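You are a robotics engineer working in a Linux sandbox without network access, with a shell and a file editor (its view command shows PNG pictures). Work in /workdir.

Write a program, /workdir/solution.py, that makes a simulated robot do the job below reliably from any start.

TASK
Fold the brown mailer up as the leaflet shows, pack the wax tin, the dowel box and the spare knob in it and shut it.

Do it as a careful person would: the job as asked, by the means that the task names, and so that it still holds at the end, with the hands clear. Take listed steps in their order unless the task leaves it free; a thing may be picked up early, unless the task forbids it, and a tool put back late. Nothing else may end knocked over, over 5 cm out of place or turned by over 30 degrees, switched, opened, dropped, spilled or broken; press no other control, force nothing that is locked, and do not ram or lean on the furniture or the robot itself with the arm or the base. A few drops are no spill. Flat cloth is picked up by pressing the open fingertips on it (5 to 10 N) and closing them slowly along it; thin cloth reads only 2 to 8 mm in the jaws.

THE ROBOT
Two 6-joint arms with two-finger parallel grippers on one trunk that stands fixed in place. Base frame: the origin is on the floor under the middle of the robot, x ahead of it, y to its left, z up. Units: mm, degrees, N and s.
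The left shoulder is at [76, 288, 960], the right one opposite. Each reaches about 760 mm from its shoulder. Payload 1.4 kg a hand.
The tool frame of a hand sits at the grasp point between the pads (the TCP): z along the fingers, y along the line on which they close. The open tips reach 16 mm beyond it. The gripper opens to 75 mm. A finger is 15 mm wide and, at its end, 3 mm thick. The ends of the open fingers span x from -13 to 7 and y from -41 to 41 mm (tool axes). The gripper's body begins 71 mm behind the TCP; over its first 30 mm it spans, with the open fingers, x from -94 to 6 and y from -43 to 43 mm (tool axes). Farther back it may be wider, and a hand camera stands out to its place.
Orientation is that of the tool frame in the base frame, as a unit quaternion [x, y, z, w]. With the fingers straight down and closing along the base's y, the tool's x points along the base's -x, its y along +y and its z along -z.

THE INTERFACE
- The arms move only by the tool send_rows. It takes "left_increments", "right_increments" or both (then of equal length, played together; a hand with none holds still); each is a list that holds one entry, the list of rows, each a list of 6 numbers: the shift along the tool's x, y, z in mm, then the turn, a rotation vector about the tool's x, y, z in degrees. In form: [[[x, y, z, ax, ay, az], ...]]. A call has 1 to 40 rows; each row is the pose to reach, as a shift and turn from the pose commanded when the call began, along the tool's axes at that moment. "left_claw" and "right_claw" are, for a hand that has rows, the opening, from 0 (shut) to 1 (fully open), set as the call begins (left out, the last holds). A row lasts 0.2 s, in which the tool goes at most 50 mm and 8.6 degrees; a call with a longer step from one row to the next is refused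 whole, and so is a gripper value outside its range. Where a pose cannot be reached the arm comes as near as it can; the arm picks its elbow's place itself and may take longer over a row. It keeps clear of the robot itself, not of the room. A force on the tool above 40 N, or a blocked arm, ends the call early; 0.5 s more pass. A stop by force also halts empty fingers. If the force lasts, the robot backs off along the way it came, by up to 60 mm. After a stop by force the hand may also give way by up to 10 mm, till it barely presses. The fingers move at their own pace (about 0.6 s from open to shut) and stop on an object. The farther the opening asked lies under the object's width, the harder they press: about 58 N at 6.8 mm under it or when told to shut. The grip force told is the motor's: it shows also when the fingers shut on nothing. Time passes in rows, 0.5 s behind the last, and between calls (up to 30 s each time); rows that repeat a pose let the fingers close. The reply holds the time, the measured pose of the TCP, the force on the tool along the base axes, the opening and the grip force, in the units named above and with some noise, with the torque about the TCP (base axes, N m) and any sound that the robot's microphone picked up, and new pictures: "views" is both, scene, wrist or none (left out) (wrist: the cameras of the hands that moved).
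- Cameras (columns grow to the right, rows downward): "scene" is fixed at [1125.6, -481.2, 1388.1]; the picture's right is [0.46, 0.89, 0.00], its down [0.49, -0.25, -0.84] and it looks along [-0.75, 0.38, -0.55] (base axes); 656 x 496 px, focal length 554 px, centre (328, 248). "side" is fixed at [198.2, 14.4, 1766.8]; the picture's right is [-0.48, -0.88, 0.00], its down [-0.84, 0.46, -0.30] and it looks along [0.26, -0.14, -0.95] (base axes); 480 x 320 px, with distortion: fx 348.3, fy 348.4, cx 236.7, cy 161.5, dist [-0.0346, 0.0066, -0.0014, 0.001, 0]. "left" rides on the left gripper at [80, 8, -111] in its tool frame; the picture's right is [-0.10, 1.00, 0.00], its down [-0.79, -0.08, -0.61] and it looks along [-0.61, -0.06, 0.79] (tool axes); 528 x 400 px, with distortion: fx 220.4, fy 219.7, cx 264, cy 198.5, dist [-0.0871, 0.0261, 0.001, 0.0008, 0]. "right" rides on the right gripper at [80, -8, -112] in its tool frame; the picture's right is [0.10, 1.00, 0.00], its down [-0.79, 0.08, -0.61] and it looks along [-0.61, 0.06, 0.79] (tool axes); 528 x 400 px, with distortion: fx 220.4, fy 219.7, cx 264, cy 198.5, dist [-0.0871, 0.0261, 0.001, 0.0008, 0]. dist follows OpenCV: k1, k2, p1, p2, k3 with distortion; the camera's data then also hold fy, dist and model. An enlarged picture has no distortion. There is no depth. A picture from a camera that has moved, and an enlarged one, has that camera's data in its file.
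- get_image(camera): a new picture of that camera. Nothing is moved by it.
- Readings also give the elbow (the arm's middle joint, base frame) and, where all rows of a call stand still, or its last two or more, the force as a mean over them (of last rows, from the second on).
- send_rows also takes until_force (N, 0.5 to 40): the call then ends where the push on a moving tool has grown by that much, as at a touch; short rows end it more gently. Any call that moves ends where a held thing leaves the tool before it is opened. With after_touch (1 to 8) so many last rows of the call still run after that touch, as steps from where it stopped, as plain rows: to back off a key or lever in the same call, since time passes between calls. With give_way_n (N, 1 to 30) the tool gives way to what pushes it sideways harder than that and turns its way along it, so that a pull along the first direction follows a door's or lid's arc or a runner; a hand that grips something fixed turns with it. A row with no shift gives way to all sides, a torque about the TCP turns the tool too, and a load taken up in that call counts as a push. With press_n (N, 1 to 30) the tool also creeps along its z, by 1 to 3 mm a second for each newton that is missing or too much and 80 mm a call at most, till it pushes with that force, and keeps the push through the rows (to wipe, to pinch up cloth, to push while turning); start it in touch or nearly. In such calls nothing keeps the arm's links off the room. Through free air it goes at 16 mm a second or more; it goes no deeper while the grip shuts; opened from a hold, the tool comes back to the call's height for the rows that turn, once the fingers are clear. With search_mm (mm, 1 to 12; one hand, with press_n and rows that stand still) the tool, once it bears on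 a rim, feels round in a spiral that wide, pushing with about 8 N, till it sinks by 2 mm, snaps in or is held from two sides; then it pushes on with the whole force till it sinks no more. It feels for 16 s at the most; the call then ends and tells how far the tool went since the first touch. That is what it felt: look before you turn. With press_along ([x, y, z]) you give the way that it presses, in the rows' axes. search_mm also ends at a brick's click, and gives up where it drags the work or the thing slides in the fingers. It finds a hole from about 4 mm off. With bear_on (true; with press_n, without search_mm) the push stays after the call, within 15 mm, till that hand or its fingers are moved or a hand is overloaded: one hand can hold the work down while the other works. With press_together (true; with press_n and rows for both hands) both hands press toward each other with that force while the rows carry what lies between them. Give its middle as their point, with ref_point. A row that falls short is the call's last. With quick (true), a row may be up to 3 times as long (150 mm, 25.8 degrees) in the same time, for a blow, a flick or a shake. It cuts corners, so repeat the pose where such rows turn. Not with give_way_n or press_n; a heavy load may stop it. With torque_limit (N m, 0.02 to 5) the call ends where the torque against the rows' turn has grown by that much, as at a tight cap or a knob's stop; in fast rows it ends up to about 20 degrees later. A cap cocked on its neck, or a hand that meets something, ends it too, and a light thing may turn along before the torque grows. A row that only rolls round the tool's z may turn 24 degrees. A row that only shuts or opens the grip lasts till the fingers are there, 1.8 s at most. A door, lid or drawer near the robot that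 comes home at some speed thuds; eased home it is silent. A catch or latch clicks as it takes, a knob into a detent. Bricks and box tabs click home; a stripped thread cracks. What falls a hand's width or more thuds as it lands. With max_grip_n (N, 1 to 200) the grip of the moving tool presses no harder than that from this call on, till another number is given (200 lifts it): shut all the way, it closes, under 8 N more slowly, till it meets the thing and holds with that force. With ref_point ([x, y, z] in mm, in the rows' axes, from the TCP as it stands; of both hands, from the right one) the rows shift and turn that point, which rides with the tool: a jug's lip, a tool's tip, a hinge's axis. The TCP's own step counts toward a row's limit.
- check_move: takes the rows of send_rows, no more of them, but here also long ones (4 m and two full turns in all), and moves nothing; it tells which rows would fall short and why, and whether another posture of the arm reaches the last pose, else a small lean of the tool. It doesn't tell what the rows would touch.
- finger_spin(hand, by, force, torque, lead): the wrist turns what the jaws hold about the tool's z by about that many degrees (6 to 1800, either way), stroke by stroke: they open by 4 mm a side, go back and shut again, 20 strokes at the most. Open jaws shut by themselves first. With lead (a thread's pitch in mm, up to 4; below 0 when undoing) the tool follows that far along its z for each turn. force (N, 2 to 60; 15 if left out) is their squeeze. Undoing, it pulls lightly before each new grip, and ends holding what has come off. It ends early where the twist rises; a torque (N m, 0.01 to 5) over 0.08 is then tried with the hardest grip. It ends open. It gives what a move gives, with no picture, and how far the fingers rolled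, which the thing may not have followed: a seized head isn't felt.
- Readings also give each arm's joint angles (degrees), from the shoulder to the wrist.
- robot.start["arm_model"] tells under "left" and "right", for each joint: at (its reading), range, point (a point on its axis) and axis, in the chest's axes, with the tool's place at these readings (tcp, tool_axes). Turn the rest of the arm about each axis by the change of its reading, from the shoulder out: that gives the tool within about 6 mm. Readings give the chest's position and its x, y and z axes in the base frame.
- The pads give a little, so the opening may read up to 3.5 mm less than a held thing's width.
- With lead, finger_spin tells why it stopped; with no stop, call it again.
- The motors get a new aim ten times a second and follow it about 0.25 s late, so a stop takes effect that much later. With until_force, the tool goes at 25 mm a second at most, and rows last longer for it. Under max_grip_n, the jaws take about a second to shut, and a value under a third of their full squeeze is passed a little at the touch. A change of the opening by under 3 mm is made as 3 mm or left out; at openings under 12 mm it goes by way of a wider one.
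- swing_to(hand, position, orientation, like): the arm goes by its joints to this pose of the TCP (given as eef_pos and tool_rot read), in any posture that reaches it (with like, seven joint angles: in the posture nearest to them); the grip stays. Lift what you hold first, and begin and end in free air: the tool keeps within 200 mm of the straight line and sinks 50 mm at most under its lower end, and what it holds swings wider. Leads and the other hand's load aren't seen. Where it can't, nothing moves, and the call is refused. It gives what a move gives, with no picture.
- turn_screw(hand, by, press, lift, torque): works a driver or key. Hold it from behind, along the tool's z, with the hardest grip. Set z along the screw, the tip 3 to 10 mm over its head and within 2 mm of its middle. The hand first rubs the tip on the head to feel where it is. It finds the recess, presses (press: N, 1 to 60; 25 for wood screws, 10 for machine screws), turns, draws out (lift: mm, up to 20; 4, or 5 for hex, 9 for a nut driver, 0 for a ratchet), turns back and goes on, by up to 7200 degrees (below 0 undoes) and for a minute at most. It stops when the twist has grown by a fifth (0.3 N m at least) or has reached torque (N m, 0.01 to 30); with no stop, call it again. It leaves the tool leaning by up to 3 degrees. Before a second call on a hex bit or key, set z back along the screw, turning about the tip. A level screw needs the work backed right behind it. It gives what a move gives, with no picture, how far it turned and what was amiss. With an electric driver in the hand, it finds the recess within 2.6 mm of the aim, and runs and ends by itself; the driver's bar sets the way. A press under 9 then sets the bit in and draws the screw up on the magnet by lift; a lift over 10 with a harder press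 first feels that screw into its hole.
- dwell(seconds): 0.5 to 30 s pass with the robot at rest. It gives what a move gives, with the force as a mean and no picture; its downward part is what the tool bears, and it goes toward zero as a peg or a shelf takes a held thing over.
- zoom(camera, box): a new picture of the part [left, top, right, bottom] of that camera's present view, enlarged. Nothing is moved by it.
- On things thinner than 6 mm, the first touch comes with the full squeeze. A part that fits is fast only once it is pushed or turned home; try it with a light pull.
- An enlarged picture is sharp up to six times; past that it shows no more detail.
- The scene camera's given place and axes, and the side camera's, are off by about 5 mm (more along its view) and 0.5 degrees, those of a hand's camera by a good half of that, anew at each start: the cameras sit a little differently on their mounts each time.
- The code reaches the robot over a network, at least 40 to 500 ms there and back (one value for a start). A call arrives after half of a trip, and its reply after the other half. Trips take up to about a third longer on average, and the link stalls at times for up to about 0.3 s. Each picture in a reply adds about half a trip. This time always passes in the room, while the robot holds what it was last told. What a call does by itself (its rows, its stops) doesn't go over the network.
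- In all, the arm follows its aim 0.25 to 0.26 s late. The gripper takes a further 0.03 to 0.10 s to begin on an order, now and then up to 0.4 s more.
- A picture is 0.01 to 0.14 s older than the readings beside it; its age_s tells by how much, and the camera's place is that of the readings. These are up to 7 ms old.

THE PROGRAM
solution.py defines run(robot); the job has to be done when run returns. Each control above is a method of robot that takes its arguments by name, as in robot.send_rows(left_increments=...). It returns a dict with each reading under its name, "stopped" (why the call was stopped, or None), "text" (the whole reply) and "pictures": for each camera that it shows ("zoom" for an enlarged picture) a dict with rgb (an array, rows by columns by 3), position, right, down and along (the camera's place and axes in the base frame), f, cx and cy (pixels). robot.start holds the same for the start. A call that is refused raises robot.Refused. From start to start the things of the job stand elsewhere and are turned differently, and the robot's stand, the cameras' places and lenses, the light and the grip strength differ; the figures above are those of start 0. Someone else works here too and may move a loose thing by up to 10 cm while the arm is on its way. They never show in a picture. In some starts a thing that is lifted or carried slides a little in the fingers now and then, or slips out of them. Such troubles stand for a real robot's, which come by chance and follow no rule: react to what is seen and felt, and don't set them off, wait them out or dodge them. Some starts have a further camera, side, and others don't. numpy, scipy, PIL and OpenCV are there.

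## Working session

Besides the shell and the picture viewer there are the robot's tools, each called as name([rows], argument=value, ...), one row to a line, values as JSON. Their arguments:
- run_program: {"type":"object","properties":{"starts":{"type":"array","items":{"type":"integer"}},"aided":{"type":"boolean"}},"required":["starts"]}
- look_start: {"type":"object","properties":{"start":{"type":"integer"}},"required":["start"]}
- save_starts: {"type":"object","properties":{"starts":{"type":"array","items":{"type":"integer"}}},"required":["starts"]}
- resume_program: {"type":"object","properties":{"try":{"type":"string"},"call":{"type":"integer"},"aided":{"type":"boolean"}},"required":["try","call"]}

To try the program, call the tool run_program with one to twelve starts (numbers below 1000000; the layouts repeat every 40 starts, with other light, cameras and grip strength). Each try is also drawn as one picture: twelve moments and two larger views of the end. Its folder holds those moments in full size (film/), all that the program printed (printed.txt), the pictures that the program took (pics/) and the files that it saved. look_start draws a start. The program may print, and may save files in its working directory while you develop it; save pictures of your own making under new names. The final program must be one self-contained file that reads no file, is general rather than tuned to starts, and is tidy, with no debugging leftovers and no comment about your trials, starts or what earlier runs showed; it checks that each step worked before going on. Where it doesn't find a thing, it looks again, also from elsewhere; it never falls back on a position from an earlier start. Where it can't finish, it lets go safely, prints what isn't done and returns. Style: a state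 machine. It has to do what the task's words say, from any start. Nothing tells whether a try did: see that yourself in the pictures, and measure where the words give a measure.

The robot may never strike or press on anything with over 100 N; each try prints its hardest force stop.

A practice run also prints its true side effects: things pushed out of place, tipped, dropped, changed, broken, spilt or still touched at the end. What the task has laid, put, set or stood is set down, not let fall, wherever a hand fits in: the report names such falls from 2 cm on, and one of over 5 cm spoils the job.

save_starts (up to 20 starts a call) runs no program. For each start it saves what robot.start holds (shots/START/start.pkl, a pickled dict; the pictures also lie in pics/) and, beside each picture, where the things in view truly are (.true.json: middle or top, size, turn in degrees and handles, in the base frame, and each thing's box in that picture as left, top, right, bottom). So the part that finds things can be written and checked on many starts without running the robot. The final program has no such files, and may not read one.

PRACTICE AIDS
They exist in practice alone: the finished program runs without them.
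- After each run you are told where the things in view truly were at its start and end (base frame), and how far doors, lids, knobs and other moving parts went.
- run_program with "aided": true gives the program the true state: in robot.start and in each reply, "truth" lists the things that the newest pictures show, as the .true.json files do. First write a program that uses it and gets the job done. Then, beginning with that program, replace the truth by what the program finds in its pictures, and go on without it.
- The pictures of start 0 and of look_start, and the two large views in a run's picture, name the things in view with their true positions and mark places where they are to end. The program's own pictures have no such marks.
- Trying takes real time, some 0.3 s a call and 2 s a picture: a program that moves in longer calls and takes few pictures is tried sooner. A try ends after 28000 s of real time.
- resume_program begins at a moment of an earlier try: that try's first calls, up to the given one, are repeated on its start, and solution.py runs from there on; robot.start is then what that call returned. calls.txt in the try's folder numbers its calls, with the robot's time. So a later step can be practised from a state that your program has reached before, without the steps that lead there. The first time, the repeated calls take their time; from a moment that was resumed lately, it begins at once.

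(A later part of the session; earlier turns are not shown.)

```bash
cd /workdir; for s in 55 58 59 54; do echo "## $s"; awk '/STATE clear/{n=NR} /STATE raise_front/{m=NR} {a[NR]=$0} END{for(i=n+1;i<=m;i++) print a[i]}' runs/080_start$s/log.txt | grep -v "release\.\|^STATE\|>> In" | cut -c1-140; done
```

```text
## 55
  . 115 drag.press_down l w0 e[-1  4 -2] F[-1  1  0] 
  . 116 drag.press_down l w0 e[ 0  1 -1] F[ 1  0 15] 
  . 117 drag.press_down r w0 e[-1 -1  1] F[-3 -1  1] 
  . 118 drag.press_down r w0 e[-3  1 -1] F[-1 -1  7] 
  . 119 drag.move l w0 e[10 -5 -2] F[-1 -1 13] r w0 e[8 1 0] F[ 1  0 11] 
  . 120 drag.move l w0 e[ 2  1 -2] F[ 0  0 -1] r w0 e[-1 -2 -1] F[ 1  0 -1] 
LOOK 2 n126 t203 q0.78 331,75,-160.4 d[ 1.1 -0.5 -0.5] (1s)
  . 127 drag.press_down l w0 e[ 0  0 -1] F[-1  1  0] 
  . 128 drag.press_down l w0 e[ 2 -2 -1] F[ 0  0 12] 
  . 129 drag.press_down r w0 e[ 2  1 -2] F[-3 -2  0] 
  . 130 drag.press_down r w0 e[ 0  0 -2] F[ 1  0 10] 
  . 131 drag.move l w0 e[16 -5 -1] F[ 2 -1 12] r w0 e[9 2 0] F[3 0 6] 
  . 132 drag.move l w0 e[ 2  2 -2] F[ 1  0 -1] r w0 e[-1 -2 -2] F[ 0  0 -1] 
LOOK 3 n138 t226 q0.80 352,120,135.6 d[ 1.1 -0.5 -0.4] rlw~-4 (0s)
  . 139 drag.press_down l w0 e[-2  1 -1] F[0 0 1] 
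  . 140 drag.press_down l w0 e[ 0  0 -1] F[ 0 -1 25] 
  . 141 drag.press_down r w0 e[-1  3  0] F[-3 -2  0] 
  . 142 drag.press_down r w0 e[-3  1 -1] F[-1  1 10] 
   text 143 stopped in row 5 (left hand): the force on the tool passed its limit at 42 N (the readings are from after the stop); the command
  . 143 drag.move l w0 e[0 0 0] F[-1  0  8] r w0 e[0 0 0] F[-2  0  1] 
LOOK 4 n157 t253 q0.80 350,116,133.6 d[ 1.3 -0.7 -0.4] (1s)
  . 158 drag.press_down l w0 e[ 1  2 -1] F[-1 -1  1] 
  . 159 drag.press_down l w0 e[0 0 0] F[-2  1 13] 
  . 160 drag.press_down r w0 e[ 1  0 -1] F[-4 -2 -1] 
  . 161 drag.press_down r w0 e[ 0  2 -2] F[-2 -2  7] 
  . 162 drag.move l w0 e[-4 -1  0] F[-2 -2 11] r w0 e[16 10 -3] F[2 0 6] 
  . 163 drag.move l w0 e[-2 -2  0] F[ 0  0 -1] r w0 e[ 0 -1  0] F[ 2  1 -1] 
LOOK 5 n169 t274 q0.81 384,114,116.8 d[ 0.4 -1.1 -0.2] rlw=0-3 (0s)
  . 170 drag.press_down l w0 e[-3  1  1] F[ 0 -1  0] 
  . 171 drag.press_down l w0 e[ 1 -1 -1] F[1 0 8] 
  . 172 drag.press_down r w0 e[ 2  1 -4] F[-3 -1  0] 
  . 173 drag.press_down r w0 e[ 0  0 -1] F[1 1 9] 
  . 174 drag.move l w0 e[-1 -5 -1] F[-1 -3 17] r w0 e[-4 -3 -1] F[1 1 9] 
  . 175 drag.move l w0 e[-2 -2 -2] F[ 0  0 -1] r w0 e[ 1 -2 -2] F[0 1 0] 
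LOOK 6 n181 t295 q0.85 403,108,102.4 d[ 1.2 -1.8 -0.6] (0s)
  . 182 pry_front.press_down l w75 e[ 0  1 -2] F[-4  1  0] 
  . 183 pry_front.press_down l w74 e[ 0 -1 -3] F[-7  1 21] 
  . 184 pry_front.grip l w70 e[ 1 -2 -3] F[ 1  0 23] 
  . 185 pry_front.go l w70 e[ 1 -1 -3] F[-2  0 25] 
  . 186 pry_front.go l w70 e[-1 -1 -3] F[ 0  1 25] 
  . 187 pry_front.go l w68 e[-2 -1 -3] F[ 0  2 25] 
  . 188 pry_front.go l w44 e[-11  -3  -7] F[-1  1 23] 
  . 189 pry_front.go l w19 e[-19  -5 -13] F[ 1  1 14] 
  . 190 pry_front.go l w75 e[ 1 -1  0] F[ 1 -1  0] 
  . 191 pry_front.go l w75 e[-1  0 -1] F[-1  1  0] 
LOOK 7 n197 t324 q0.73 403,108,102.4 d[ 1.3 -0.4 -0.6] fw~11 (1s)
  . 198 pry_front.press_down l w75 e[-2  2 -1] F[-3  1  1] 
  . 199 pry_front.press_down l w74 e[ 1  0 -3] F[-6  1 22] 
  . 200 pry_front.grip l w69 e[ 2 -1 -3] F[-1  1 22] 
  . 201 pry_front.go l w68 e[ 1 -1 -3] F[-3  2 26] 
  . 202 pry_front.go l w67 e[-1 -1 -3] F[ 0  1 26] 
  . 203 pry_front.go l w66 e[-3 -1 -3] F[ 0  2 26] 
  . 204 pry_front.go l w58 e[-2 -2 -4] F[ 0  2 21] 
   text 205 stopped in row 1 (left hand): the force on the tool passed its limit at 40 N (the readings are from after the stop); the command
  . 205 pry_front.go l w52 e[0 0 0] F[-1  1  1] 
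LOOK 8 n217 t355 q0.72 397,104,102.4 d[ 1.  -1.  -0.6] fw~19 (1s)
  . 218 push_front.press_down l w75 e[-2 -1  0] F[-2  2  0] 
  . 219 push_front.press_down l w75 e[-1 -4 -2] F[ 0  2 20] 
  . 220 push_front.grip l w70 e[-2 -4 -2] F[ 1  1 19] 
  . 221 push_front.go l w59 e[-1 -1 -4] F[ 1  2 18] 
  . 222 push_front.go l w48 e[-5 -4 -7] F[ 4  2 13] 
  . 223 push_front.go l w20 e[-1  0  0] F[-1  1  0] 
  . 224 push_front.go l w45 e[-2 -1 -2] F[0 0 0] 
  . 225 push_front.lift_off l w45 e[-2  1 -2] F[ 0 -1 -1] 
LOOK 9 n231 t383 q0.77 360,90,102.8 d[ 0.7 -0.1 -0.3] fw~21 (1s)
  . 232 push_front.press_down l w75 e[-3 -2 -2] F[-2  1  0] 
  . 233 push_front.press_down l w74 e[-2 -3 -2] F[ 1  1 22] 
  . 234 push_front.grip l w65 e[-5 -4 -2] F[ 2  0 23] 
  . 235 push_front.go l w26 e[-14  -2  -9] F[-2  1 18] 
  . 236 push_front.go l w1 e[-18  -6 -16] F[1 2 9] 
  . 237 push_front.go l w1 e[ 3  0 -1] F[0 0 2] 
  . 238 push_front.go l w45 e[ 1  1 -3] F[ 0  0 -1] 
  . 239 push_front.lift_off l w45 e[ 0  0 -2] F[-1  0 -1] 
LOOK 10 n245 t412 q0.80 354,83,103.4 d[ 1.2 -1.2 -0.6] fw=68-1 (1s)
## 58
  . 125 drag.press_down l w0 e[0 1 0] F[-3  1  0] 
  . 126 drag.press_down l w0 e[ 1 -1 -2] F[-1  1  6] 
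  . 127 drag.press_down r w0 e[ 0  2 -2] F[0 0 1] 
  . 128 drag.press_down r w0 e[1 1 0] F[ 0  1 17] 
  . 129 drag.move l w0 e[-6  1 -2] F[-1  2  5] r w0 e[ 9  6 -1] F[2 2 8] 
  . 130 drag.move l w0 e[-1  2  0] F[ 0  0 -1] r w0 e[-1  1 -3] F[1 0 0] 
LOOK 2 n136 t216 q0.88 429,79,99.2 d[-0.3  0.8  0.2] (0s)
  . 137 drag.press_down l w0 e[0 0 1] F[-2  0  0] 
  . 138 drag.press_down l w0 e[ 0 -1 -1] F[ 1  0 11] 
  . 139 drag.press_down r w0 e[-2 -1  1] F[-3 -1  0] 
  . 140 drag.press_down r w0 e[-2  0 -1] F[ 0 -1 10] 
  . 141 drag.move l w0 e[-1 -2 -1] F[-2 -1 12] r w0 e[ 1  1 -1] F[0 0 7] 
  . 142 drag.move l w0 e[-1  0 -2] F[-2  0  0] r w0 e[ 1 -1 -2] F[ 1  0 -1] 
LOOK 3 n148 t234 q0.80 415,104,100.4 d[-0.4  1.1 -0.6] (0s)
  . 149 pry_front.press_down l w75 e[ 2 -1  1] F[-3  1  0] 
  . 150 pry_front.press_down l w74 e[ 0 -2 -4] F[-6  2 19] 
  . 151 pry_front.grip l w70 e[ 1 -3 -4] F[ 0  1 20] 
  . 152 pry_front.go l w70 e[ 1  0 -3] F[-2  0 25] 
  . 153 pry_front.go l w69 e[-1  0 -3] F[ 0  2 23] 
  . 154 pry_front.go l w46 e[-10  -3  -6] F[-1  0 21] 
  . 155 pry_front.go l w22 e[-19  -4 -10] F[ 1 -1 16] 
  . 156 pry_front.go l w75 e[ 1  1 -1] F[0 0 0] 
  . 157 pry_front.go l w75 e[0 0 0] F[-2  1 -1] 
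LOOK 4 n163 t259 q0.80 414,102,100.4 d[-0.6  1.   0.4] fw~1 (1s)
  . 164 pry_front.press_down l w75 e[-1  0  1] F[-2  2  0] 
  . 165 pry_front.press_down l w74 e[ 0 -2 -4] F[-5  2 18] 
  . 166 pry_front.grip l w71 e[ 1 -2 -4] F[-1  1 20] 
  . 167 pry_front.go l w71 e[ 1  0 -3] F[-2  0 24] 
  . 168 pry_front.go l w43 e[-10  -2  -5] F[-3  0 20] 
  . 169 pry_front.go l w27 e[-16  -4  -7] F[-2 -1 19] 
  . 170 pry_front.go l w75 e[ 0  1 -1] F[-1  0  0] 
  . 171 pry_front.go l w75 e[ 0 -1  0] F[-3  1  0] 
LOOK 5 n177 t282 q0.80 415,102,100.5 d[-0.5  1.6  0.4] fw~1 (1s)
  . 178 pry_front.press_down l w75 e[0 1 2] F[ 2 -1  0] 
  . 179 pry_front.press_down l w74 e[-1 -2 -4] F[-2  2 18] 
  . 180 pry_front.grip l w71 e[ 0 -2 -4] F[-1  1 19] 
  . 181 pry_front.go l w71 e[ 0 -1 -4] F[-2  1 24] 
  . 182 pry_front.go l w70 e[-1 -1 -3] F[ 1  1 23] 
  . 183 pry_front.go l w51 e[-9 -3 -5] F[-1 -1 20] 
  . 184 pry_front.go l w0 e[-26  -5 -13] F[-2  0 13] 
  . 185 pry_front.go l w75 e[ 1  0 -1] F[ 0  0 -1] 
  . 186 pry_front.go l w75 e[-1  1  0] F[-2  1  0] 
LOOK 6 n192 t309 q0.80 416,101,100.4 d[0.1 1.2 0.3] fw~4 (1s)
  . 193 pry_front.press_down l w75 e[-1 -1 -1] F[-3  1  1] 
  . 194 pry_front.press_down l w75 e[ 0 -2 -4] F[-4  1 18] 
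  . 195 pry_front.grip l w70 e[ 0 -3 -4] F[-1  2 19] 
  . 196 pry_front.go l w70 e[ 1 -1 -4] F[-2  2 22] 
  . 197 pry_front.go l w69 e[-1  0 -3] F[ 0  2 24] 
  . 198 pry_front.go l w68 e[-2 -1 -4] F[ 1  2 24] 
  . 199 pry_front.go l w57 e[-1 -1 -6] F[ 2  2 18] 
  . 200 pry_front.go l w26 e[-14  -4 -12] F[ 3  3 11] 
  . 201 pry_front.go l w75 e[ 2 -1 -2] F[ 0  0 -1] 
  . 202 pry_front.go l w75 e[-1  0  0] F[-2  1  0] 
LOOK 7 n208 t335 q0.72 407,97,100.4 d[-0.1  0.7  0.3] fw~14 (1s)
  . 209 pry_front.press_down l w75 e[1 0 2] F[ 1 -1  0] 
  . 210 pry_front.press_down l w75 e[ 1 -3 -4] F[-4  0 21] 
  . 211 pry_front.grip l w68 e[ 2 -3 -4] F[ 2  0 21] 
  . 212 pry_front.go l w68 e[ 1  0 -3] F[-1  0 24] 
  . 213 pry_front.go l w66 e[-1 -1 -4] F[ 1  1 24] 
   text 214 stopped in row 2 (left hand): the force on the tool passed its limit at 40 N (the readings are from after the stop); the command
  . 214 pry_front.go l w50 e[0 0 0] F[-1  1  1] 
LOOK 8 n226 t363 q0.71 402,96,100.3 d[-1.   1.2  0.3] fw~17 (1s)
  . 227 push_front.press_down l w75 e[-1  0  0] F[-3  1  0] 
  . 228 push_front.press_down l w74 e[-1 -3 -2] F[ 3  0 20] 
  . 229 push_front.grip l w73 e[-2 -3 -2] F[ 0  1 18] 
  . 230 push_front.go l w62 e[-1 -1 -4] F[ 2  2 15] 
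  . 231 push_front.go l w49 e[-6 -5 -8] F[ 5  1 14] 
  . 232 push_front.go l w18 e[-1 -1  1] F[ 1 -2 -1] 
  . 233 push_front.go l w46 e[ 0  1 -1] F[ 1 -1 -1] 
  . 234 push_front.lift_off l w46 e[ 1  0 -2] F[-1  0 -1] 
LOOK 9 n240 t389 q0.68 381,89,99.7 d[-0.2  0.4 -0.4] fw~21 lfe~-3 (1s)
  . 241 push_front.press_down l w75 e[1 1 1] F[-2  1  0] 
  . 242 push_front.press_down l w75 e[ 0 -2 -2] F[ 3  0 21] 
  . 243 push_front.grip l w67 e[-3 -2 -3] F[ 1  0 19] 
  . 244 push_front.go l w47 e[-2 -4 -5] F[ 3  1 11] 
  . 245 push_front.go l w45 e[-5 -4 -8] F[ 5  2 13] 
  . 246 push_front.go l w19 e[0 0 3] F[ 1 -1  6] 
  . 247 push_front.go l w45 e[-1  1 -1] F[ 0 -1  0] 
  . 248 push_front.lift_off l w45 e[ 1  0 -1] F[0 0 0] 
LOOK 10 n254 t416 q0.72 362,82,99.5 d[-0.  -0.3 -0.6] fw~28 lid~3 (1s)
  . 255 push_front.press_down l w75 e[ 1  0 -1] F[-2  1  0] 
  . 256 push_front.press_down l w75 e[-1 -3 -2] F[ 2  0 20] 
  . 257 push_front.grip l w14 e[-19  -4  -2] F[-2  0 20] 
  . 258 push_front.go l w1 e[-5 -4 -4] F[ 2  1 17] 
  . 259 push_front.go l w1 e[-8 -2 -7] F[ 3  1 18] 
  . 260 push_front.go l w2 e[ 2 -1  2] F[-1  1  3] 
  . 261 push_front.go l w45 e[ 0  0 -1] F[ 0 -1 -1] 
  . 262 push_front.lift_off l w45 e[-1 -1 -2] F[ 0 -1 -1] 
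LOOK 11 n268 t442 q0.77 354,79,99.9 d[-0.6 -0.5 -0.2] fw=69-1 lfe~-0 (1s)
## 59
  . 115 drag.press_down l w0 e[ 1 -1 -1] F[-2  3  0] 
  . 116 drag.press_down l w0 e[-1  0 -2] F[-2  2  8] 
  . 117 drag.press_down r w0 e[-1  0 -2] F[-1  0  0] 
  . 118 drag.press_down r w0 e[-1  2 -2] F[ 1  0 12] 
  . 119 drag.move l w0 e[-10  11  -2] F[-1  1  4] r w0 e[-1 -1 -2] F[ 2  1 10] 
  . 120 drag.move l w0 e[-1  1 -1] F[ 0  0 -1] r w0 e[-3 -1 -3] F[0 1 0] 
LOOK 2 n126 t198 q0.82 268,-127,-39.6 d[-0.4 -1.1  0.7] (0s)
  . 127 drag.press_down l w0 e[1 0 0] F[-3  2  1] 
  . 128 drag.press_down l w0 e[-1  1  0] F[-2  1  9] 
  . 129 drag.press_down r w0 e[-1  0 -2] F[-2  0  0] 
  . 130 drag.press_down r w0 e[-1  1 -2] F[ 2  0 11] 
  . 131 drag.move l w0 e[5 2 1] F[-2  0 17] r w0 e[ 4  3 -2] F[ 1  1 10] 
  . 132 drag.move l w0 e[-1  1 -2] F[-1  0  0] r w0 e[ 0 -1 -3] F[ 0  0 -1] 
LOOK 3 n138 t221 q0.84 285,-28,2.9 d[ 0.7 -0.8  0.2] (0s)
  . 139 drag.press_down l w0 e[0 0 0] F[-1  2  0] 
  . 140 drag.press_down l w0 e[-1  0  0] F[ 1 -1 12] 
  . 141 drag.press_down r w0 e[ 0  0 -2] F[ 0 -1  1] 
  . 142 drag.press_down r w0 e[-1  0 -1] F[ 1  2 10] 
  . 143 drag.move l w0 e[ 6 -4  1] F[ 2 -1 15] r w0 e[ 3  5 -1] F[ 2  3 11] 
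  . 144 drag.move l w0 e[-1 -2 -1] F[ 0 -1 -1] r w0 e[ 0 -1 -3] F[-1  0 -1] 
LOOK 4 n150 t244 q0.82 313,110,49.9 d[ 0.9 -0.7  0.2] (0s)
  . 151 drag.press_down l w0 e[-1  0  0] F[-1  0  0] 
  . 152 drag.press_down l w0 e[-1 -1  0] F[ 0 -1 13] 
  . 153 drag.press_down r w0 e[ 1 -1 -2] F[-1 -1  0] 
  . 154 drag.press_down r w0 e[ 0 -1 -1] F[ 0  1 11] 
  . 155 drag.move l w0 e[26 -2  0] F[ 4 -1 17] r w0 e[-15  -8  -2] F[-2  1 14] 
  . 156 drag.move l w0 e[-2  1 -2] F[ 0  0 -1] r w0 e[-1  0 -4] F[ 1  0 -1] 
LOOK 5 n162 t265 q0.86 301,112,80.7 d[ 1.1 -0.5  0. ] lid~-4 (1s)
  . 163 drag.press_down l w0 e[ 0 -1  0] F[ 0 -1  0] 
  . 164 drag.press_down l w0 e[ 0 -2  0] F[ 1 -2 17] 
  . 165 drag.press_down r w0 e[ 0 -1 -2] F[ 0 -1  0] 
  . 166 drag.press_down r w0 e[ 0 -1 -2] F[ 1  1 10] 
  . 167 drag.move l w0 e[-2  2  0] F[ 1  0 12] r w0 e[-17   0  -2] F[-1  2  8] 
  . 168 drag.move l w0 e[-1  1 -2] F[ 1  0 -1] r w0 e[-1  1 -2] F[-2 -1 -1] 
LOOK 6 n174 t286 q0.88 355,105,85.7 d[ 1.  -1.2  0. ] lid=0-3 (0s)
  . 175 drag.press_down l w0 e[-2 -1 -1] F[-2  0  1] 
  . 176 drag.press_down l w0 e[-1 -2  0] F[ 2 -1 13] 
  . 177 drag.press_down r w0 e[0 0 0] F[-2 -1  0] 
  . 178 drag.press_down r w0 e[-1 -1 -2] F[0 0 7] 
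   text 179 stopped in row 9 (right hand): the force on the tool passed its limit at 40 N (the readings are from after the stop); the comman
  . 179 drag.move l w0 e[0 0 0] F[0 0 0] r w0 e[0 0 0] F[2 2 2] 
LOOK 7 n193 t312 q0.87 379,107,91.4 d[ 0.9 -0.8 -0.3] (0s)
  . 194 drag.press_down l w0 e[ 0 -2  0] F[0 0 1] 
  . 195 drag.press_down l w0 e[-1 -2  0] F[ 0 -1 13] 
  . 196 drag.press_down r w0 e[ 0  0 -1] F[-2 -1  1] 
  . 197 drag.press_down r w0 e[-1  0 -2] F[-2 -1  8] 
  . 198 drag.move l w0 e[ 0 -2  0] F[ 0 -1 12] r w0 e[-4  0 -1] F[ 3  2 10] 
  . 199 drag.move l w0 e[-1 -1 -1] F[ 1  0 -1] r w0 e[-2  1 -4] F[-1 -1 -1] 
LOOK 8 n205 t331 q0.83 397,108,96.4 d[ 1.  -0.8 -0.3] (0s)
  . 206 pry_front.press_down l w75 e[ 0  0 -1] F[-2  1  0] 
  . 207 pry_front.press_down l w75 e[-1  0 -2] F[-4  0 20] 
  . 208 pry_front.grip l w69 e[ 1  0 -2] F[ 0  0 20] 
  . 209 pry_front.go l w68 e[ 1 -1 -3] F[ 0  0 23] 
  . 210 pry_front.go l w68 e[-2 -1 -3] F[ 1  0 25] 
  . 211 pry_front.go l w43 e[-12   0  -5] F[ 1 -1 22] 
  . 212 pry_front.go l w25 e[-20   0  -9] F[-1 -1 19] 
  . 213 pry_front.go l w75 e[ 1  0 -1] F[ 0  1 -2] 
  . 214 pry_front.go l w75 e[-1  1  0] F[-2  1  0] 
LOOK 9 n220 t356 q0.82 396,108,96.6 d[ 1.4 -0.5 -0. ] fw~2 (1s)
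  . 221 pry_front.press_down l w75 e[0 0 0] F[-3  1  0] 
  . 222 pry_front.press_down l w74 e[-1  0 -2] F[-2 -1 21] 
  . 223 pry_front.grip l w68 e[ 2  0 -3] F[ 4 -1 21] 
  . 224 pry_front.go l w68 e[ 1  0 -2] F[-1 -1 24] 
  . 225 pry_front.go l w68 e[-2 -1 -2] F[ 3  0 23] 
  . 226 pry_front.go l w67 e[-4  0 -3] F[ 1  0 23] 
  . 227 pry_front.go l w41 e[-12  -1  -7] F[ 0  1 18] 
  . 228 pry_front.go l w18 e[-21  -2 -13] F[ 2  0 16] 
  . 229 pry_front.go l w75 e[ 1  1 -1] F[ 0  1 -1] 
  . 230 pry_front.go l w75 e[0 0 0] F[-1 -1  0] 
LOOK 10 n236 t384 q0.65 391,108,96.8 d[ 1.7 -0.7  0.1] fw~7 (1s)
  . 237 pry_front.press_down l w75 e[ 0  0 -1] F[-2  1  0] 
  . 238 pry_front.press_down l w74 e[-1  1 -2] F[-4  0 20] 
  . 239 pry_front.grip l w66 e[ 1  0 -2] F[ 2 -2 21] 
  . 240 pry_front.go l w66 e[ 1  0 -2] F[ 0  0 25] 
  . 241 pry_front.go l w65 e[-1 -1 -2] F[ 1 -1 24] 
  . 242 pry_front.go l w64 e[-4  0 -3] F[ 1  0 23] 
  . 243 pry_front.go l w53 e[-4 -1 -5] F[ 4  1 16] 
  . 244 pry_front.go l w49 e[-7 -1 -6] F[ 6 -1 18] 
  . 245 pry_front.go l w49 e[-8 -1 -8] F[ 8  0 18] 
  . 246 pry_front.go l w75 e[ 1 -1 -1] F[0 0 0] 
  . 247 pry_front.go l w75 e[0 0 0] F[-2  0  0] 
LOOK 11 n253 t412 q0.62 377,107,96.8 d[ 1.  -1.2  0.1] fw~21 (1s)
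  . 254 push_front.press_down l w75 e[ 0 -2  0] F[-2  1  0] 
  . 255 push_front.press_down l w75 e[-2 -1 -1] F[ 3 -1 21] 
  . 256 push_front.grip l w70 e[-4 -1 -2] F[ 1 -1 19] 
  . 257 push_front.go l w48 e[-4 -2 -5] F[ 4 -1 13] 
  . 258 push_front.go l w43 e[-8 -1 -7] F[ 6  0 14] 
  . 259 push_front.go l w20 e[2 1 2] F[3 0 4] 
  . 260 push_front.go l w45 e[-1  2 -2] F[0 0 0] 
  . 261 push_front.lift_off l w45 e[-1  1 -2] F[0 0 0] 
LOOK 12 n267 t440 q0.76 349,102,96.9 d[ 0.9 -1.6  0.2] fw=31-3 tf~-4 (1s)
  . 268 push_front.press_down l w75 e[ 0 -1 -1] F[-1  1  0] 
  . 269 push_front.press_down l w75 e[-1 -1 -1] F[ 2  0 20] 
  . 270 push_front.grip l w49 e[-10  -1  -2] F[ 0 -1 19] 
  . 271 push_front.go l w22 e[-14  -1  -6] F[-1 -1 20] 
  . 272 push_front.go l w1 e[-17  -2 -14] F[ 3 -2 13] 
  . 273 push_front.go l w1 e[ 1 -1  1] F[0 2 4] 
  . 274 push_front.go l w44 e[ 0  0 -1] F[ 1 -1 -2] 
  . 275 push_front.lift_off l w44 e[-1  1 -2] F[ 0 -1  0] 
LOOK 13 n281 t467 q0.80 339,99,97.1 d[ 1.2 -1.8  0.5] fw=68-1 (1s)
## 54
  . 125 drag.press_down l w0 e[2 0 0] F[-3  2  0] 
  . 126 drag.press_down l w0 e[-1  1 -1] F[ 0 -1 10] 
  . 127 drag.press_down r w0 e[-2  0  0] F[-1  0  0] 
  . 128 drag.press_down r w0 e[ 0  2 -1] F[-2  0  9] 
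  . 129 drag.move l w0 e[5 0 1] F[ 1  0 12] r w0 e[ 7  2 -2] F[-1  0 10] 
  . 130 drag.move l w0 e[ 1  2 -1] F[ 0  0 -2] r w0 e[ 0 -3 -3] F[-1  0 -1] 
LOOK 2 n136 t220 q0.77 406,104,95.0 d[-0.7 -2.1 -0.6] (0s)
  . 137 pry_front.press_down l w75 e[-3  1 -2] F[-3  1  1] 
  . 138 pry_front.press_down l w75 e[-1  0 -4] F[-3  2 20] 
  . 139 pry_front.grip l w70 e[ 0  0 -4] F[ 1 -2 20] 
  . 140 pry_front.go l w70 e[ 0  0 -4] F[ 1  1 26] 
  . 141 pry_front.go l w69 e[-2 -1 -3] F[ 2  0 24] 
  . 142 pry_front.go l w68 e[-4  0 -4] F[ 2 -1 23] 
  . 143 pry_front.go l w66 e[-7  0 -5] F[ 4  0 19] 
  . 144 pry_front.go l w44 e[-14  -2 -10] F[ 4  0 16] 
  . 145 pry_front.go l w17 e[-24  -2 -18] F[ 1 -2 11] 
  . 146 pry_front.go l w75 e[ 0  2 -1] F[0 0 0] 
  . 147 pry_front.go l w75 e[0 0 0] F[-2  1 -1] 
LOOK 3 n153 t248 q0.70 398,104,95.5 d[-0.1 -1.8 -0.1] fw~16 (1s)
  . 154 push_front.press_down l w75 e[ 1 -1 -1] F[-2  1  0] 
  . 155 push_front.press_down l w75 e[-3 -2 -2] F[ 4 -1 20] 
  . 156 push_front.grip l w71 e[-3 -2 -2] F[ 2 -1 18] 
  . 157 push_front.go l w60 e[-4 -1 -4] F[ 4  1 16] 
  . 158 push_front.go l w50 e[-12  -3  -9] F[ 4  0 15] 
  . 159 push_front.go l w22 e[ 0 -1  0] F[-2  1  0] 
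  . 160 push_front.go l w45 e[-1  0 -1] F[ 1 -1 -1] 
  . 161 push_front.lift_off l w45 e[-1  0 -2] F[0 0 0] 
LOOK 4 n167 t275 q0.53 364,98,95.4 d[-1.3 -2.5 -0.2] fw~22 lfe~-3 (1s)
  . 168 push_front.press_down l w75 e[ 3 -2  0] F[-2  1 -1] 
  . 169 push_front.press_down l w75 e[-2 -1 -2] F[ 2  2 18] 
  . 170 push_front.grip l w70 e[-3 -2 -2] F[ 3 -1 18] 
  . 171 push_front.go l w60 e[-3 -1 -4] F[ 6  1 14] 
  . 172 push_front.go l w48 e[-9 -2 -8] F[ 4  1 16] 
  . 173 push_front.go l w22 e[15  1  2] F[3 1 0] 
  . 174 push_front.go l w46 e[ 1  1 -1] F[-1  2  0] 
  . 175 push_front.lift_off l w46 e[ 0  2 -1] F[ 1 -1 -1] 
LOOK 5 n181 t301 q0.65 348,95,95.3 d[-0.9 -3.4 -0.4] fw=26-3 (2s)
  . 182 push_front.press_down l w75 e[ 1  0 -1] F[-2  1  0] 
  . 183 push_front.press_down l w75 e[-1 -2 -2] F[ 2  0 19] 
  . 184 push_front.grip l w67 e[-4 -2 -2] F[ 2  0 19] 
  . 185 push_front.go l w55 e[-4 -1 -4] F[ 3  0 18] 
  . 186 push_front.go l w16 e[-18  -3 -14] F[ 4 -1 10] 
  . 187 push_front.go l w1 e[7 1 1] F[ 2  0 -1] 
  . 188 push_front.go l w45 e[ 0  0 -2] F[0 0 0] 
  . 189 push_front.lift_off l w45 e[ 1  1 -2] F[ 2 -1 -1] 
LOOK 6 n195 t329 q0.73 347,95,95.5 d[-1.3 -3.7 -0.1] fw=64-2 llw~4 (1s)
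```

```bash
cd /workdir; ls; wc -l src/*.py dev/*.py; ls runs | tail -20
```

```text
dev
pics
runs
shots
solution.py
src
start0
   404 src/10_rig.py
    85 src/20_sight.py
   307 src/22_mailer.py
    79 src/24_things.py
   132 src/26_eyes.py
   514 src/30_steps.py
   502 src/40_job.py
   142 dev/aid.py
    55 dev/cl.py
    94 dev/dry.py
     3 dev/exp.py
    72 dev/flat.py
    14 dev/geo.py
    12 dev/h1.py
    22 dev/h2.py
    15 dev/hull.py
    24 dev/kin.py
    13 dev/lay.py
   115 dev/lib0.py
    93 dev/lib1.py
    13 dev/m1.py
    11 dev/m10.py
     8 dev/m11.py
    28 dev/m2.py
     7 dev/m3.py
     7 dev/m4.py
    13 dev/m5.py
    11 dev/m6.py
     5 dev/m7.py
     9 dev/m8.py
     6 dev/m9.py
    22 dev/mk.py
   187 dev/mock.py
    13 dev/mont.py
    24 dev/ortho.py
    30 dev/ov.py
    17 dev/ov2.py
    32 dev/sol.py
     8 dev/st.py
     3 dev/sub.py
    12 dev/survey.py
    11 dev/t.py
    14 dev/t1.py
    17 dev/t10.py
    12 dev/t11.py
    18 dev/t2.py
    24 dev/t3.py
    15 dev/t4.py
    25 dev/t5.py
    19 dev/t6.py
    32 dev/t7.py
     5 dev/t8.py
    23 dev/t9.py
    18 dev/v1.py
    21 dev/v2.py
    21 dev/v3.py
     9 dev/v4.py
  3447 total
073_start45
073_start47
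073_start48
073_start50
073_start51
073_start53
074_start44
075_start44
076_start44
077_start44
078_start44
079_start44
080_start45
080_start54
080_start55
080_start56
080_start57
080_start58
080_start59
080_start61
```

```bash
cd /workdir; cat src/0*.py src/10_rig.py
```

```text
"""Folds a roll-end mailer from its flat blank, packs three things in it and shuts it.

Lengths are in mm, angles in degrees and forces in N. The mailer's own frame has its
origin under the middle of the base, y toward the lid and z up.
"""
import copy
import re
from collections import Counter, namedtuple
from functools import partial

import cv2
import numpy as np
from scipy.linalg import block_diag
from scipy.ndimage import minimum_filter
from scipy.spatial.distance import cdist
from scipy.spatial.transform import Rotation

X, Y, Z = np.eye(3)
RAD = np.pi / 180
LEFT, RIGHT = HANDS = ('left', 'right')
OTHER = {LEFT: RIGHT, RIGHT: LEFT}
OUTWARD = {LEFT: 1, RIGHT: -1}
TABLE = 740.  # the height of the table's top


class Trouble(Exception):
    """A step did not come out as it should."""


# ------------------------------------------------------------------ geometry

def vec(*parts):
    return np.array(parts, float)


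def unit(v):
    return np.asarray(v, float) / np.linalg.norm(v)


def sin(degrees):
    return np.sin(degrees * RAD)


def cos(degrees):
    return np.cos(degrees * RAD)


def wrap(degrees):
    return (degrees + 180) % 360 - 180


def skew(v):
    return np.array([[0, -v[2], v[1]], [v[2], 0, -v[0]], [-v[1], v[0], 0]], float)


def spin(rotation_vector):
    """The matrix of a rotation vector given in degrees."""
    return cv2.Rodrigues(np.asarray(rotation_vector, float) * RAD)[0]


def turn_of(matrix):
    return Rotation.from_matrix(matrix).as_rotvec(degrees=True)


def upright(camera):
    """The hand with its fingers down and its camera toward that bearing."""
    return spin(camera * Z) @ np.diag([1., -1, -1])


def blend(a, b, share):
    return a[0] + (b[0] - a[0]) * share, a[1] @ spin(turn_of(a[1].T @ b[1]) * share)


class Place:
    """A frame that lies on the table."""

    def __init__(self, x, y, yaw):
        self.origin, self.yaw, self.axes = vec(x, y, TABLE), yaw, spin(yaw * Z)

    def at(self, x, y, z=0.):
        return self.origin + self.axes @ vec(x, y, z)

    def along(self, x, y, z=0.):
        return self.axes @ vec(x, y, z)

    def local(self, points):
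        return (points - self.origin) @ self.axes

    def hand(self, lean_x, lean_y, camera):
        """A hand that leans toward x, then toward y, with its camera toward that bearing."""
        return self.axes @ spin(-lean_y * X) @ spin(lean_x * Y) @ upright(camera)


# ------------------------------------------------------------------ the arms

TIP = vec(0, 0, 16)
OPEN = 75.
JOINTS = [0, 1, 3, 4, 5, 6]
STIFFNESS = vec(450, 400, 400, 11, 11, 11)  # N m per radian
BEAM = vec(-200, -435, 800), vec(165, 435, 860)  # the corners of the beam that bears the arms
SHOULDER = 60  # the radius of a ball that holds it
FINGER_BALLS = np.array([(0, 2, 9, 8), (-12, 4, -14, 15), (-30, 6, -38, 21)])  # x, y, z and radius
HAND_BALLS = np.array([(-20, 20, -76, 32), (-20, -20, -76, 32), (-68, 20, -76, 32), (-68, -20, -76, 32),
                       (-44, 0, -125, 32), (-44, 0, -170, 34), (35, 0, -122, 12), (88, 0, -119, 24)])

# Where a point of the hand is to be, and the force that the hand is to meet there.
Aim = namedtuple('Aim', 'at axes force point', defaults=(np.zeros(3), TIP))


class Arm:
    """One arm's kinematics, and how far the real arm lies from what its motors read."""

    def __init__(self, model, chest):
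        self.home = vec(*model['at'])[JOINTS] * RAD
        self.limits = np.array(model['range'])[JOINTS] * RAD
        self.limits[2, 0] = 30 * RAD  # a straighter elbow spoils the reading of force
        self.pivots = np.array(model['point'])[JOINTS] + chest
        self.shafts = np.array([unit(model['axis'][k]) for k in JOINTS])
        self.skews = [skew(shaft) for shaft in self.shafts]
        self.tcp = vec(*model['tcp']) + chest
        self.tool = Rotation.from_matrix(np.array(model['tool_axes']).T).as_matrix()
        self.errors = np.zeros(24)  # joint zeros, arm mount, sag by joint, camera mount; six of each

    def forward(self, q):
        axes, shift = np.eye(3), np.zeros(3)
        pivots, shafts = np.zeros((2, 6, 3))
        for k, (angle, cross) in enumerate(zip(q - self.home, self.skews)):
            pivots[k], shafts[k] = axes @ self.pivots[k] + shift, axes @ self.shafts[k]
            axes = axes + axes @ (np.sin(angle) * cross + (1 - np.cos(angle)) * cross @ cross)
            shift = pivots[k] - axes @ self.pivots[k]
        tcp = axes @ self.tcp + shift
        return tcp, axes @ self.tool, np.vstack([np.cross(shafts, tcp - pivots).T, shafts.T]), pivots

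    def inverse(self, tcp, axes, q=None):
        """The joint angles for a pose, or the nearest to it, and whether they reach it."""
        if q is None:
            wrist = tcp + axes @ vec(-44, 0, -166) - self.pivots[0]
            bearing = np.arctan2(wrist[1], wrist[0]) / RAD
            roll = wrap(np.arctan2(axes[1, 0], axes[0, 0]) / RAD - bearing - 180)
            q = vec(bearing * self.shafts[0, 2], 30, 90, 55, 90, roll * self.shafts[5, 2]) * RAD
        for _ in range(40):
            now, now_axes, jacobian, _ = self.forward(q)
            miss = np.r_[tcp - now, 200 * RAD * turn_of(axes @ now_axes.T)]
            if np.abs(miss).max() < .02:
                return q, True
            jacobian[3:] *= 200
            change = np.linalg.solve(jacobian.T @ jacobian + 4 * np.eye(6), jacobian.T @ miss)
            q = q + change * min(1, .5 / np.abs(change).max())
        return q, False

    def margin(self, q):
        """The degrees that are left to the nearest limit of a joint."""
        return min((q - self.limits[:, 0]).min(), (self.limits[:, 1] - q).min()) / RAD

    def balls(self, q, width):
        """The middles and radii of balls that hold the fingers, the hand, the wrist and the forearm."""
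        (tcp, axes), (_, _, jacobian, pivots) = self.true_pose(q), self.forward(q)
        finger = FINGER_BALLS + (0, width / 2, 0, 0)
        hand = np.r_[finger, finger * (1, -1, 1, 1), HAND_BALLS]
        motor = tcp + axes @ vec(-44, 0, -166) + 72 * jacobian[3:, 4]
        forearm = np.linspace(pivots[3], pivots[2], 5)
        return np.r_[tcp + hand[:, :3] @ axes.T, [motor], forearm], np.r_[hand[:, 3], [40] * 6]

    def sensitivity(self, q):
        """How the TCP shifts and turns with each of the arm's own errors."""
        tcp, axes, jacobian, pivots = self.forward(q)
        joints = np.vstack([jacobian[:3] * RAD, jacobian[3:]])
        mount = np.eye(6)
        mount[:3, 3:] = -skew(tcp - self.pivots[0]) * RAD
        weight = tcp + axes @ vec(-30, 0, -110)
        load = (jacobian[3:].T * np.cross(weight - pivots, -Z)).sum(1) / 100
        return np.hstack([joints, mount, joints * load])

    def error(self, q):
        error = self.sensitivity(q) @ self.errors[:18]
        return error[:3], spin(error[3:])

    def posture(self, tcp, axes, q=None):
        """What the motors read when the hand truly has this pose, and their margin."""
        shift, twist = self.error(self.inverse(tcp, axes, q)[0])
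        q, reached = self.inverse(tcp - shift, twist.T @ axes, q)
        return q, self.margin(q) if reached else -99.

    def true_pose(self, q):
        (tcp, axes, _, _), (shift, twist) = self.forward(q), self.error(q)
        return tcp + shift, twist @ axes

    def command(self, tcp, axes, force, moment, q):
        """The pose to ask for, so that the hand truly comes to this one against that load."""
        q, margin = self.posture(tcp, axes, q)
        if margin < 0:
            raise Trouble(f'a hand cannot reach {tcp.round()}')
        give = self.forward(q)[2].T @ np.r_[force, moment] / 1000 / STIFFNESS
        return *self.forward(q - give)[:2], q


class Rig:
    """The robot, moved and read in true poses."""

    def __init__(self, robot):
        self.robot, self.reading = robot, robot.start
        chest = vec(*robot.start['chest position'])
        self.arms = {hand: Arm(robot.start['arm_model'][hand], chest) for hand in HANDS}
        self.sent, self.goal = {}, {}
        self.adrift = set()  # the hands whose commanded pose is only known roughly
        self.loaded = set()  # the hands that carry a thing
        self.obstacles = np.zeros((0, 3))  # points of what stands on the table
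        self.clicks = 0  # how many have been heard
        for hand in HANDS:
            self.settle(hand)

    def call(self, control, **arguments):
        reply = getattr(self.robot, control)(**arguments)
        if 'left_eef_pos' in reply:
            self.reading = reply
        self.clicks += ''.join(re.findall('heard:.*', reply['text'])).count('click')
        return reply

    def joints(self, hand):
        return vec(*self.reading[hand + '_joint angles'])[JOINTS] * RAD

    def width(self, hand):
        return self.reading[hand + '_gripper_width']

    def force(self, hand):
        return vec(*self.reading[hand + '_force'])

    def read_pose(self, hand, reading=None):
        reading = reading or self.reading
        return vec(*reading[hand + '_eef_pos']), Rotation.from_quat(reading[hand + '_tool_rot']).as_matrix()

    def pose(self, hand):
        tcp, axes = self.read_pose(hand)
        shift, twist = self.arms[hand].error(self.joints(hand))
        return tcp + shift, twist @ axes

    def here(self, hand, point=TIP):
        tcp, axes = self.pose(hand)
        return Aim(tcp + axes @ point, axes, point=point)

    def settle(self, hand):
        """Takes the measured pose as the commanded one, as the robot does after a stop."""
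        self.sent[hand], self.goal[hand] = self.read_pose(hand), self.here(hand)
        self.adrift.add(hand)

    def postures(self, hand, aims, q=None):
        """The joint angles for each of these aims, and the least margin to a joint's limit."""
        postures, least = [], 180
        for aim in aims:
            q, margin = self.arms[hand].posture(aim.at - aim.axes @ aim.point, aim.axes, q)
            postures.append(q)
            least = min(least, margin)
        return postures, least

    def reaches(self, hand, aims):
        return self.postures(hand, aims)[1]

    def room(self, hand, q, width, obstacles):
        """For each of the arm's balls, how far it is from the beam, from its shoulder and from these points."""
        middles, radii = self.arms[hand].balls(q, width)
        room = np.minimum(np.linalg.norm(middles - np.clip(middles, *BEAM), axis=1),
                          np.linalg.norm(middles - self.arms[hand].pivots[1], axis=1) - SHOULDER)
        if len(obstacles):
            room = np.minimum(room, cdist(middles, obstacles).min(1))
        return room - radii

    def line(self, hand, start, end):
        """Aims on the way that the joints take most simply, straightened where the arm can follow."""
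        (first,), _ = self.postures(hand, [start])
        (last,), _ = self.postures(hand, [end])
        count = 2 + int(max(np.linalg.norm(end.at - start.at) / 40, np.abs(last - first).max() / RAD / 12))
        shares = np.linspace(0, 1, count)[1:-1]
        poses = [self.arms[hand].true_pose(first + (last - first) * share) for share in shares]
        curved = [Aim(tcp + axes @ end.point, axes, point=end.point) for tcp, axes in poses]
        straight = [aim._replace(at=start.at + (end.at - start.at) * share) for aim, share in zip(curved, shares)]
        return (straight if self.reaches(hand, straight) > 3 else curved) + [end]

    def route(self, hand, end, width, company=True):
        """The shortest of a few ways to the aim that keeps clear of things, or else the clearest."""
        start, other = self.here(hand, end.point), OTHER[hand]
        width = max(self.width(hand), width or 0)
        middles, radii = self.arms[other].balls(self.joints(other), self.width(other))

        def room(aims):
            postures, margin = self.postures(hand, aims, self.joints(hand) if aims[0] is start else None)
            least = np.inf if margin > 1 else -1000
            for q in postures:
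                own, sizes = self.arms[hand].balls(q, width)
                apart = (cdist(own, middles) - radii - sizes[:, None]).min() if company else np.inf
                least = min(least, self.room(hand, q, width, self.obstacles).min(), apart,
                            (own[:, 2] - sizes).min() - TABLE)
            return least

        def gates(aim):
            shifts = -80 * aim.axes[:, 2], 130 * Z, vec(0, 140 * OUTWARD[hand], 50)
            return [[]] + [[aim._replace(at=aim.at + by)] for by in shifts]

        enough, best = min(22, room([start]), room([end])) - 2, (-np.inf, None)
        choices = [[start, *first, *second, end] for first in gates(start) for second in gates(end)]
        for stops in sorted(choices, key=lambda stops: sum(
                40 + np.linalg.norm(a.at - b.at) for a, b in zip(stops, stops[1:]))):
            way = [aim for a, b in zip(stops, stops[1:]) for aim in self.line(hand, a, b)]
            best = max(best, (room([start] + way), way), key=lambda pair: pair[0])
            if best[0] > enough:
                break
        return best[1]

    def swing(self, hand, aim, width=None, hold=0):
        """Goes to the aim through free air."""
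        self.go(hand, *self.route(hand, aim, width), width=width, step=45, turn=8.2, hold=hold)

    def swing_apart(self, aims):
        """Takes the hands, opened, to aims on their own sides."""
        ways = {hand: self.route(hand, aim, None, len(aims) == 1) for hand, aim in aims.items()}
        self.move(ways, step=45, turn=8.2)
        self.move({hand: [aim] for hand, aim in aims.items()}, dict.fromkeys(aims, OPEN), hold=1, max_grip_n=200)
        for hand in self.adrift & set(aims):
            tcp, axes = self.sent[hand]
            self.call('swing_to', hand=hand, position=tcp.tolist(), like=list(self.reading[hand + '_joint angles']),
                      orientation=Rotation.from_matrix(axes).as_quat().tolist())
            self.adrift.discard(hand)

    def move(self, ways, widths={}, step=30, turn=6, hold=0, **options):
        """Leads each hand through its aims, both in step, and sets the jaws as it begins."""
        legs = max(map(len, ways.values()))
        ways = {hand: [self.goal[hand]] + way + way[-1:] * (legs - len(way)) for hand, way in ways.items()}
        q = {hand: self.joints(hand) for hand in ways}
        rows = []
        for leg in range(legs):
            ends, count = {}, 1
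            for hand, way in ways.items():
                a, b = way[leg:leg + 2]
                start = a.at + a.axes @ (b.point - a.point)
                ends[hand] = (start, a.axes), (b.at, b.axes)
                count = max(count, np.linalg.norm(b.at - start) / step, np.linalg.norm(b.force - a.force) / 7,
                            np.linalg.norm(turn_of(a.axes.T @ b.axes)) / turn)
            for share in np.linspace(0, 1, int(np.ceil(count)) + 1)[1:]:
                rows.append({})
                for hand, way in ways.items():
                    a, b = way[leg:leg + 2]
                    at, axes = blend(*ends[hand], share)
                    force, lever = a.force + (b.force - a.force) * share, axes @ b.point
                    *rows[-1][hand], q[hand] = self.arms[hand].command(
                        at - lever, axes, force, np.cross(lever, force), q[hand])
        self.goal.update({hand: way[-1] for hand, way in ways.items()})
        options.update({hand + '_claw': float(np.clip(width / OPEN, 0, 1)) for hand, width in widths.items()})
        self.play(rows + rows[-1:] * hold, options)

    def subdivide(self, rows):
        """The rows with as many more between them as the limit on a step asks for."""
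        fine = [self.sent]
        for row in rows:
            last = fine[-1]
            count = max(max(np.linalg.norm(pose[0] - last[hand][0]) / 48,
                            np.linalg.norm(turn_of(last[hand][1].T @ pose[1])) / 8.3) for hand, pose in row.items())
            fine += [{hand: blend(last[hand], pose, share) for hand, pose in row.items()}
                     for share in np.linspace(0, 1, int(count) + 2)[1:]]
        return fine[1:]

    def play(self, rows, options):
        """Sends the rows. Card that slides out of loose jaws is no reason to give up."""
        hands = list(rows[0])
        while rows:
            rows = self.subdivide(rows)
            part, rows = rows[:40], rows[40:]
            for hand in hands:
                tcp, axes = self.sent[hand]
                options[hand + '_increments'] = [[np.r_[(row[hand][0] - tcp) @ axes,
                                                        turn_of(axes.T @ row[hand][1])].tolist() for row in part]]
            reply = self.call('send_rows', **options)
            self.sent.update(part[-1])
            slid = re.search(r'row (\d+).*left the tool', reply['stopped'] or '')
            if slid and not self.loaded & set(hands):
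                self.sent.update({hand: self.read_pose(hand) for hand in HANDS})
                self.adrift.update(HANDS)
                rows = part[max(0, int(slid[1]) - 1):] + rows
            elif reply['stopped'] or re.search('out of reach|passed its limit', reply['text']):
                for hand in HANDS:
                    self.settle(hand)
                raise Trouble(f'a move was stopped ({reply["stopped"] or "out of reach"})')

    def go(self, hand, *aims, width=None, **options):
        self.move({hand: list(aims) or [self.goal[hand]]}, {} if width is None else {hand: width}, **options)

    def insist(self, hand, way):
        """Adds to the push along that way what the hand lacks to get to its aim, and tells how much that is."""
        aim = self.goal[hand]
        levers = self.arms[hand].forward(self.joints(hand))[2].T @ np.r_[way, np.cross(aim.axes @ aim.point, way)]
        lag = (aim.at - self.here(hand, aim.point).at) @ way
        more = np.clip(1000 * lag / (levers ** 2 / STIFFNESS).sum(), -4, 4)
        self.go(hand, aim._replace(force=aim.force - more * way), hold=1)
        return more

    def grip(self, hand, width, force=200, hold=3):
        self.go(hand, width=width, hold=hold, max_grip_n=force)

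    def dwell(self, seconds):
        self.call('dwell', seconds=seconds)

    def shift(self, hand, by, **options):
        self.go(hand, self.goal[hand]._replace(at=self.goal[hand].at + by, force=np.zeros(3)), **options)

    def park(self, hand):
        self.swing(hand, Aim(vec(260, 470 * OUTWARD[hand], 930), upright(180)))cat: 'src/0*.py': No such file or directory
```

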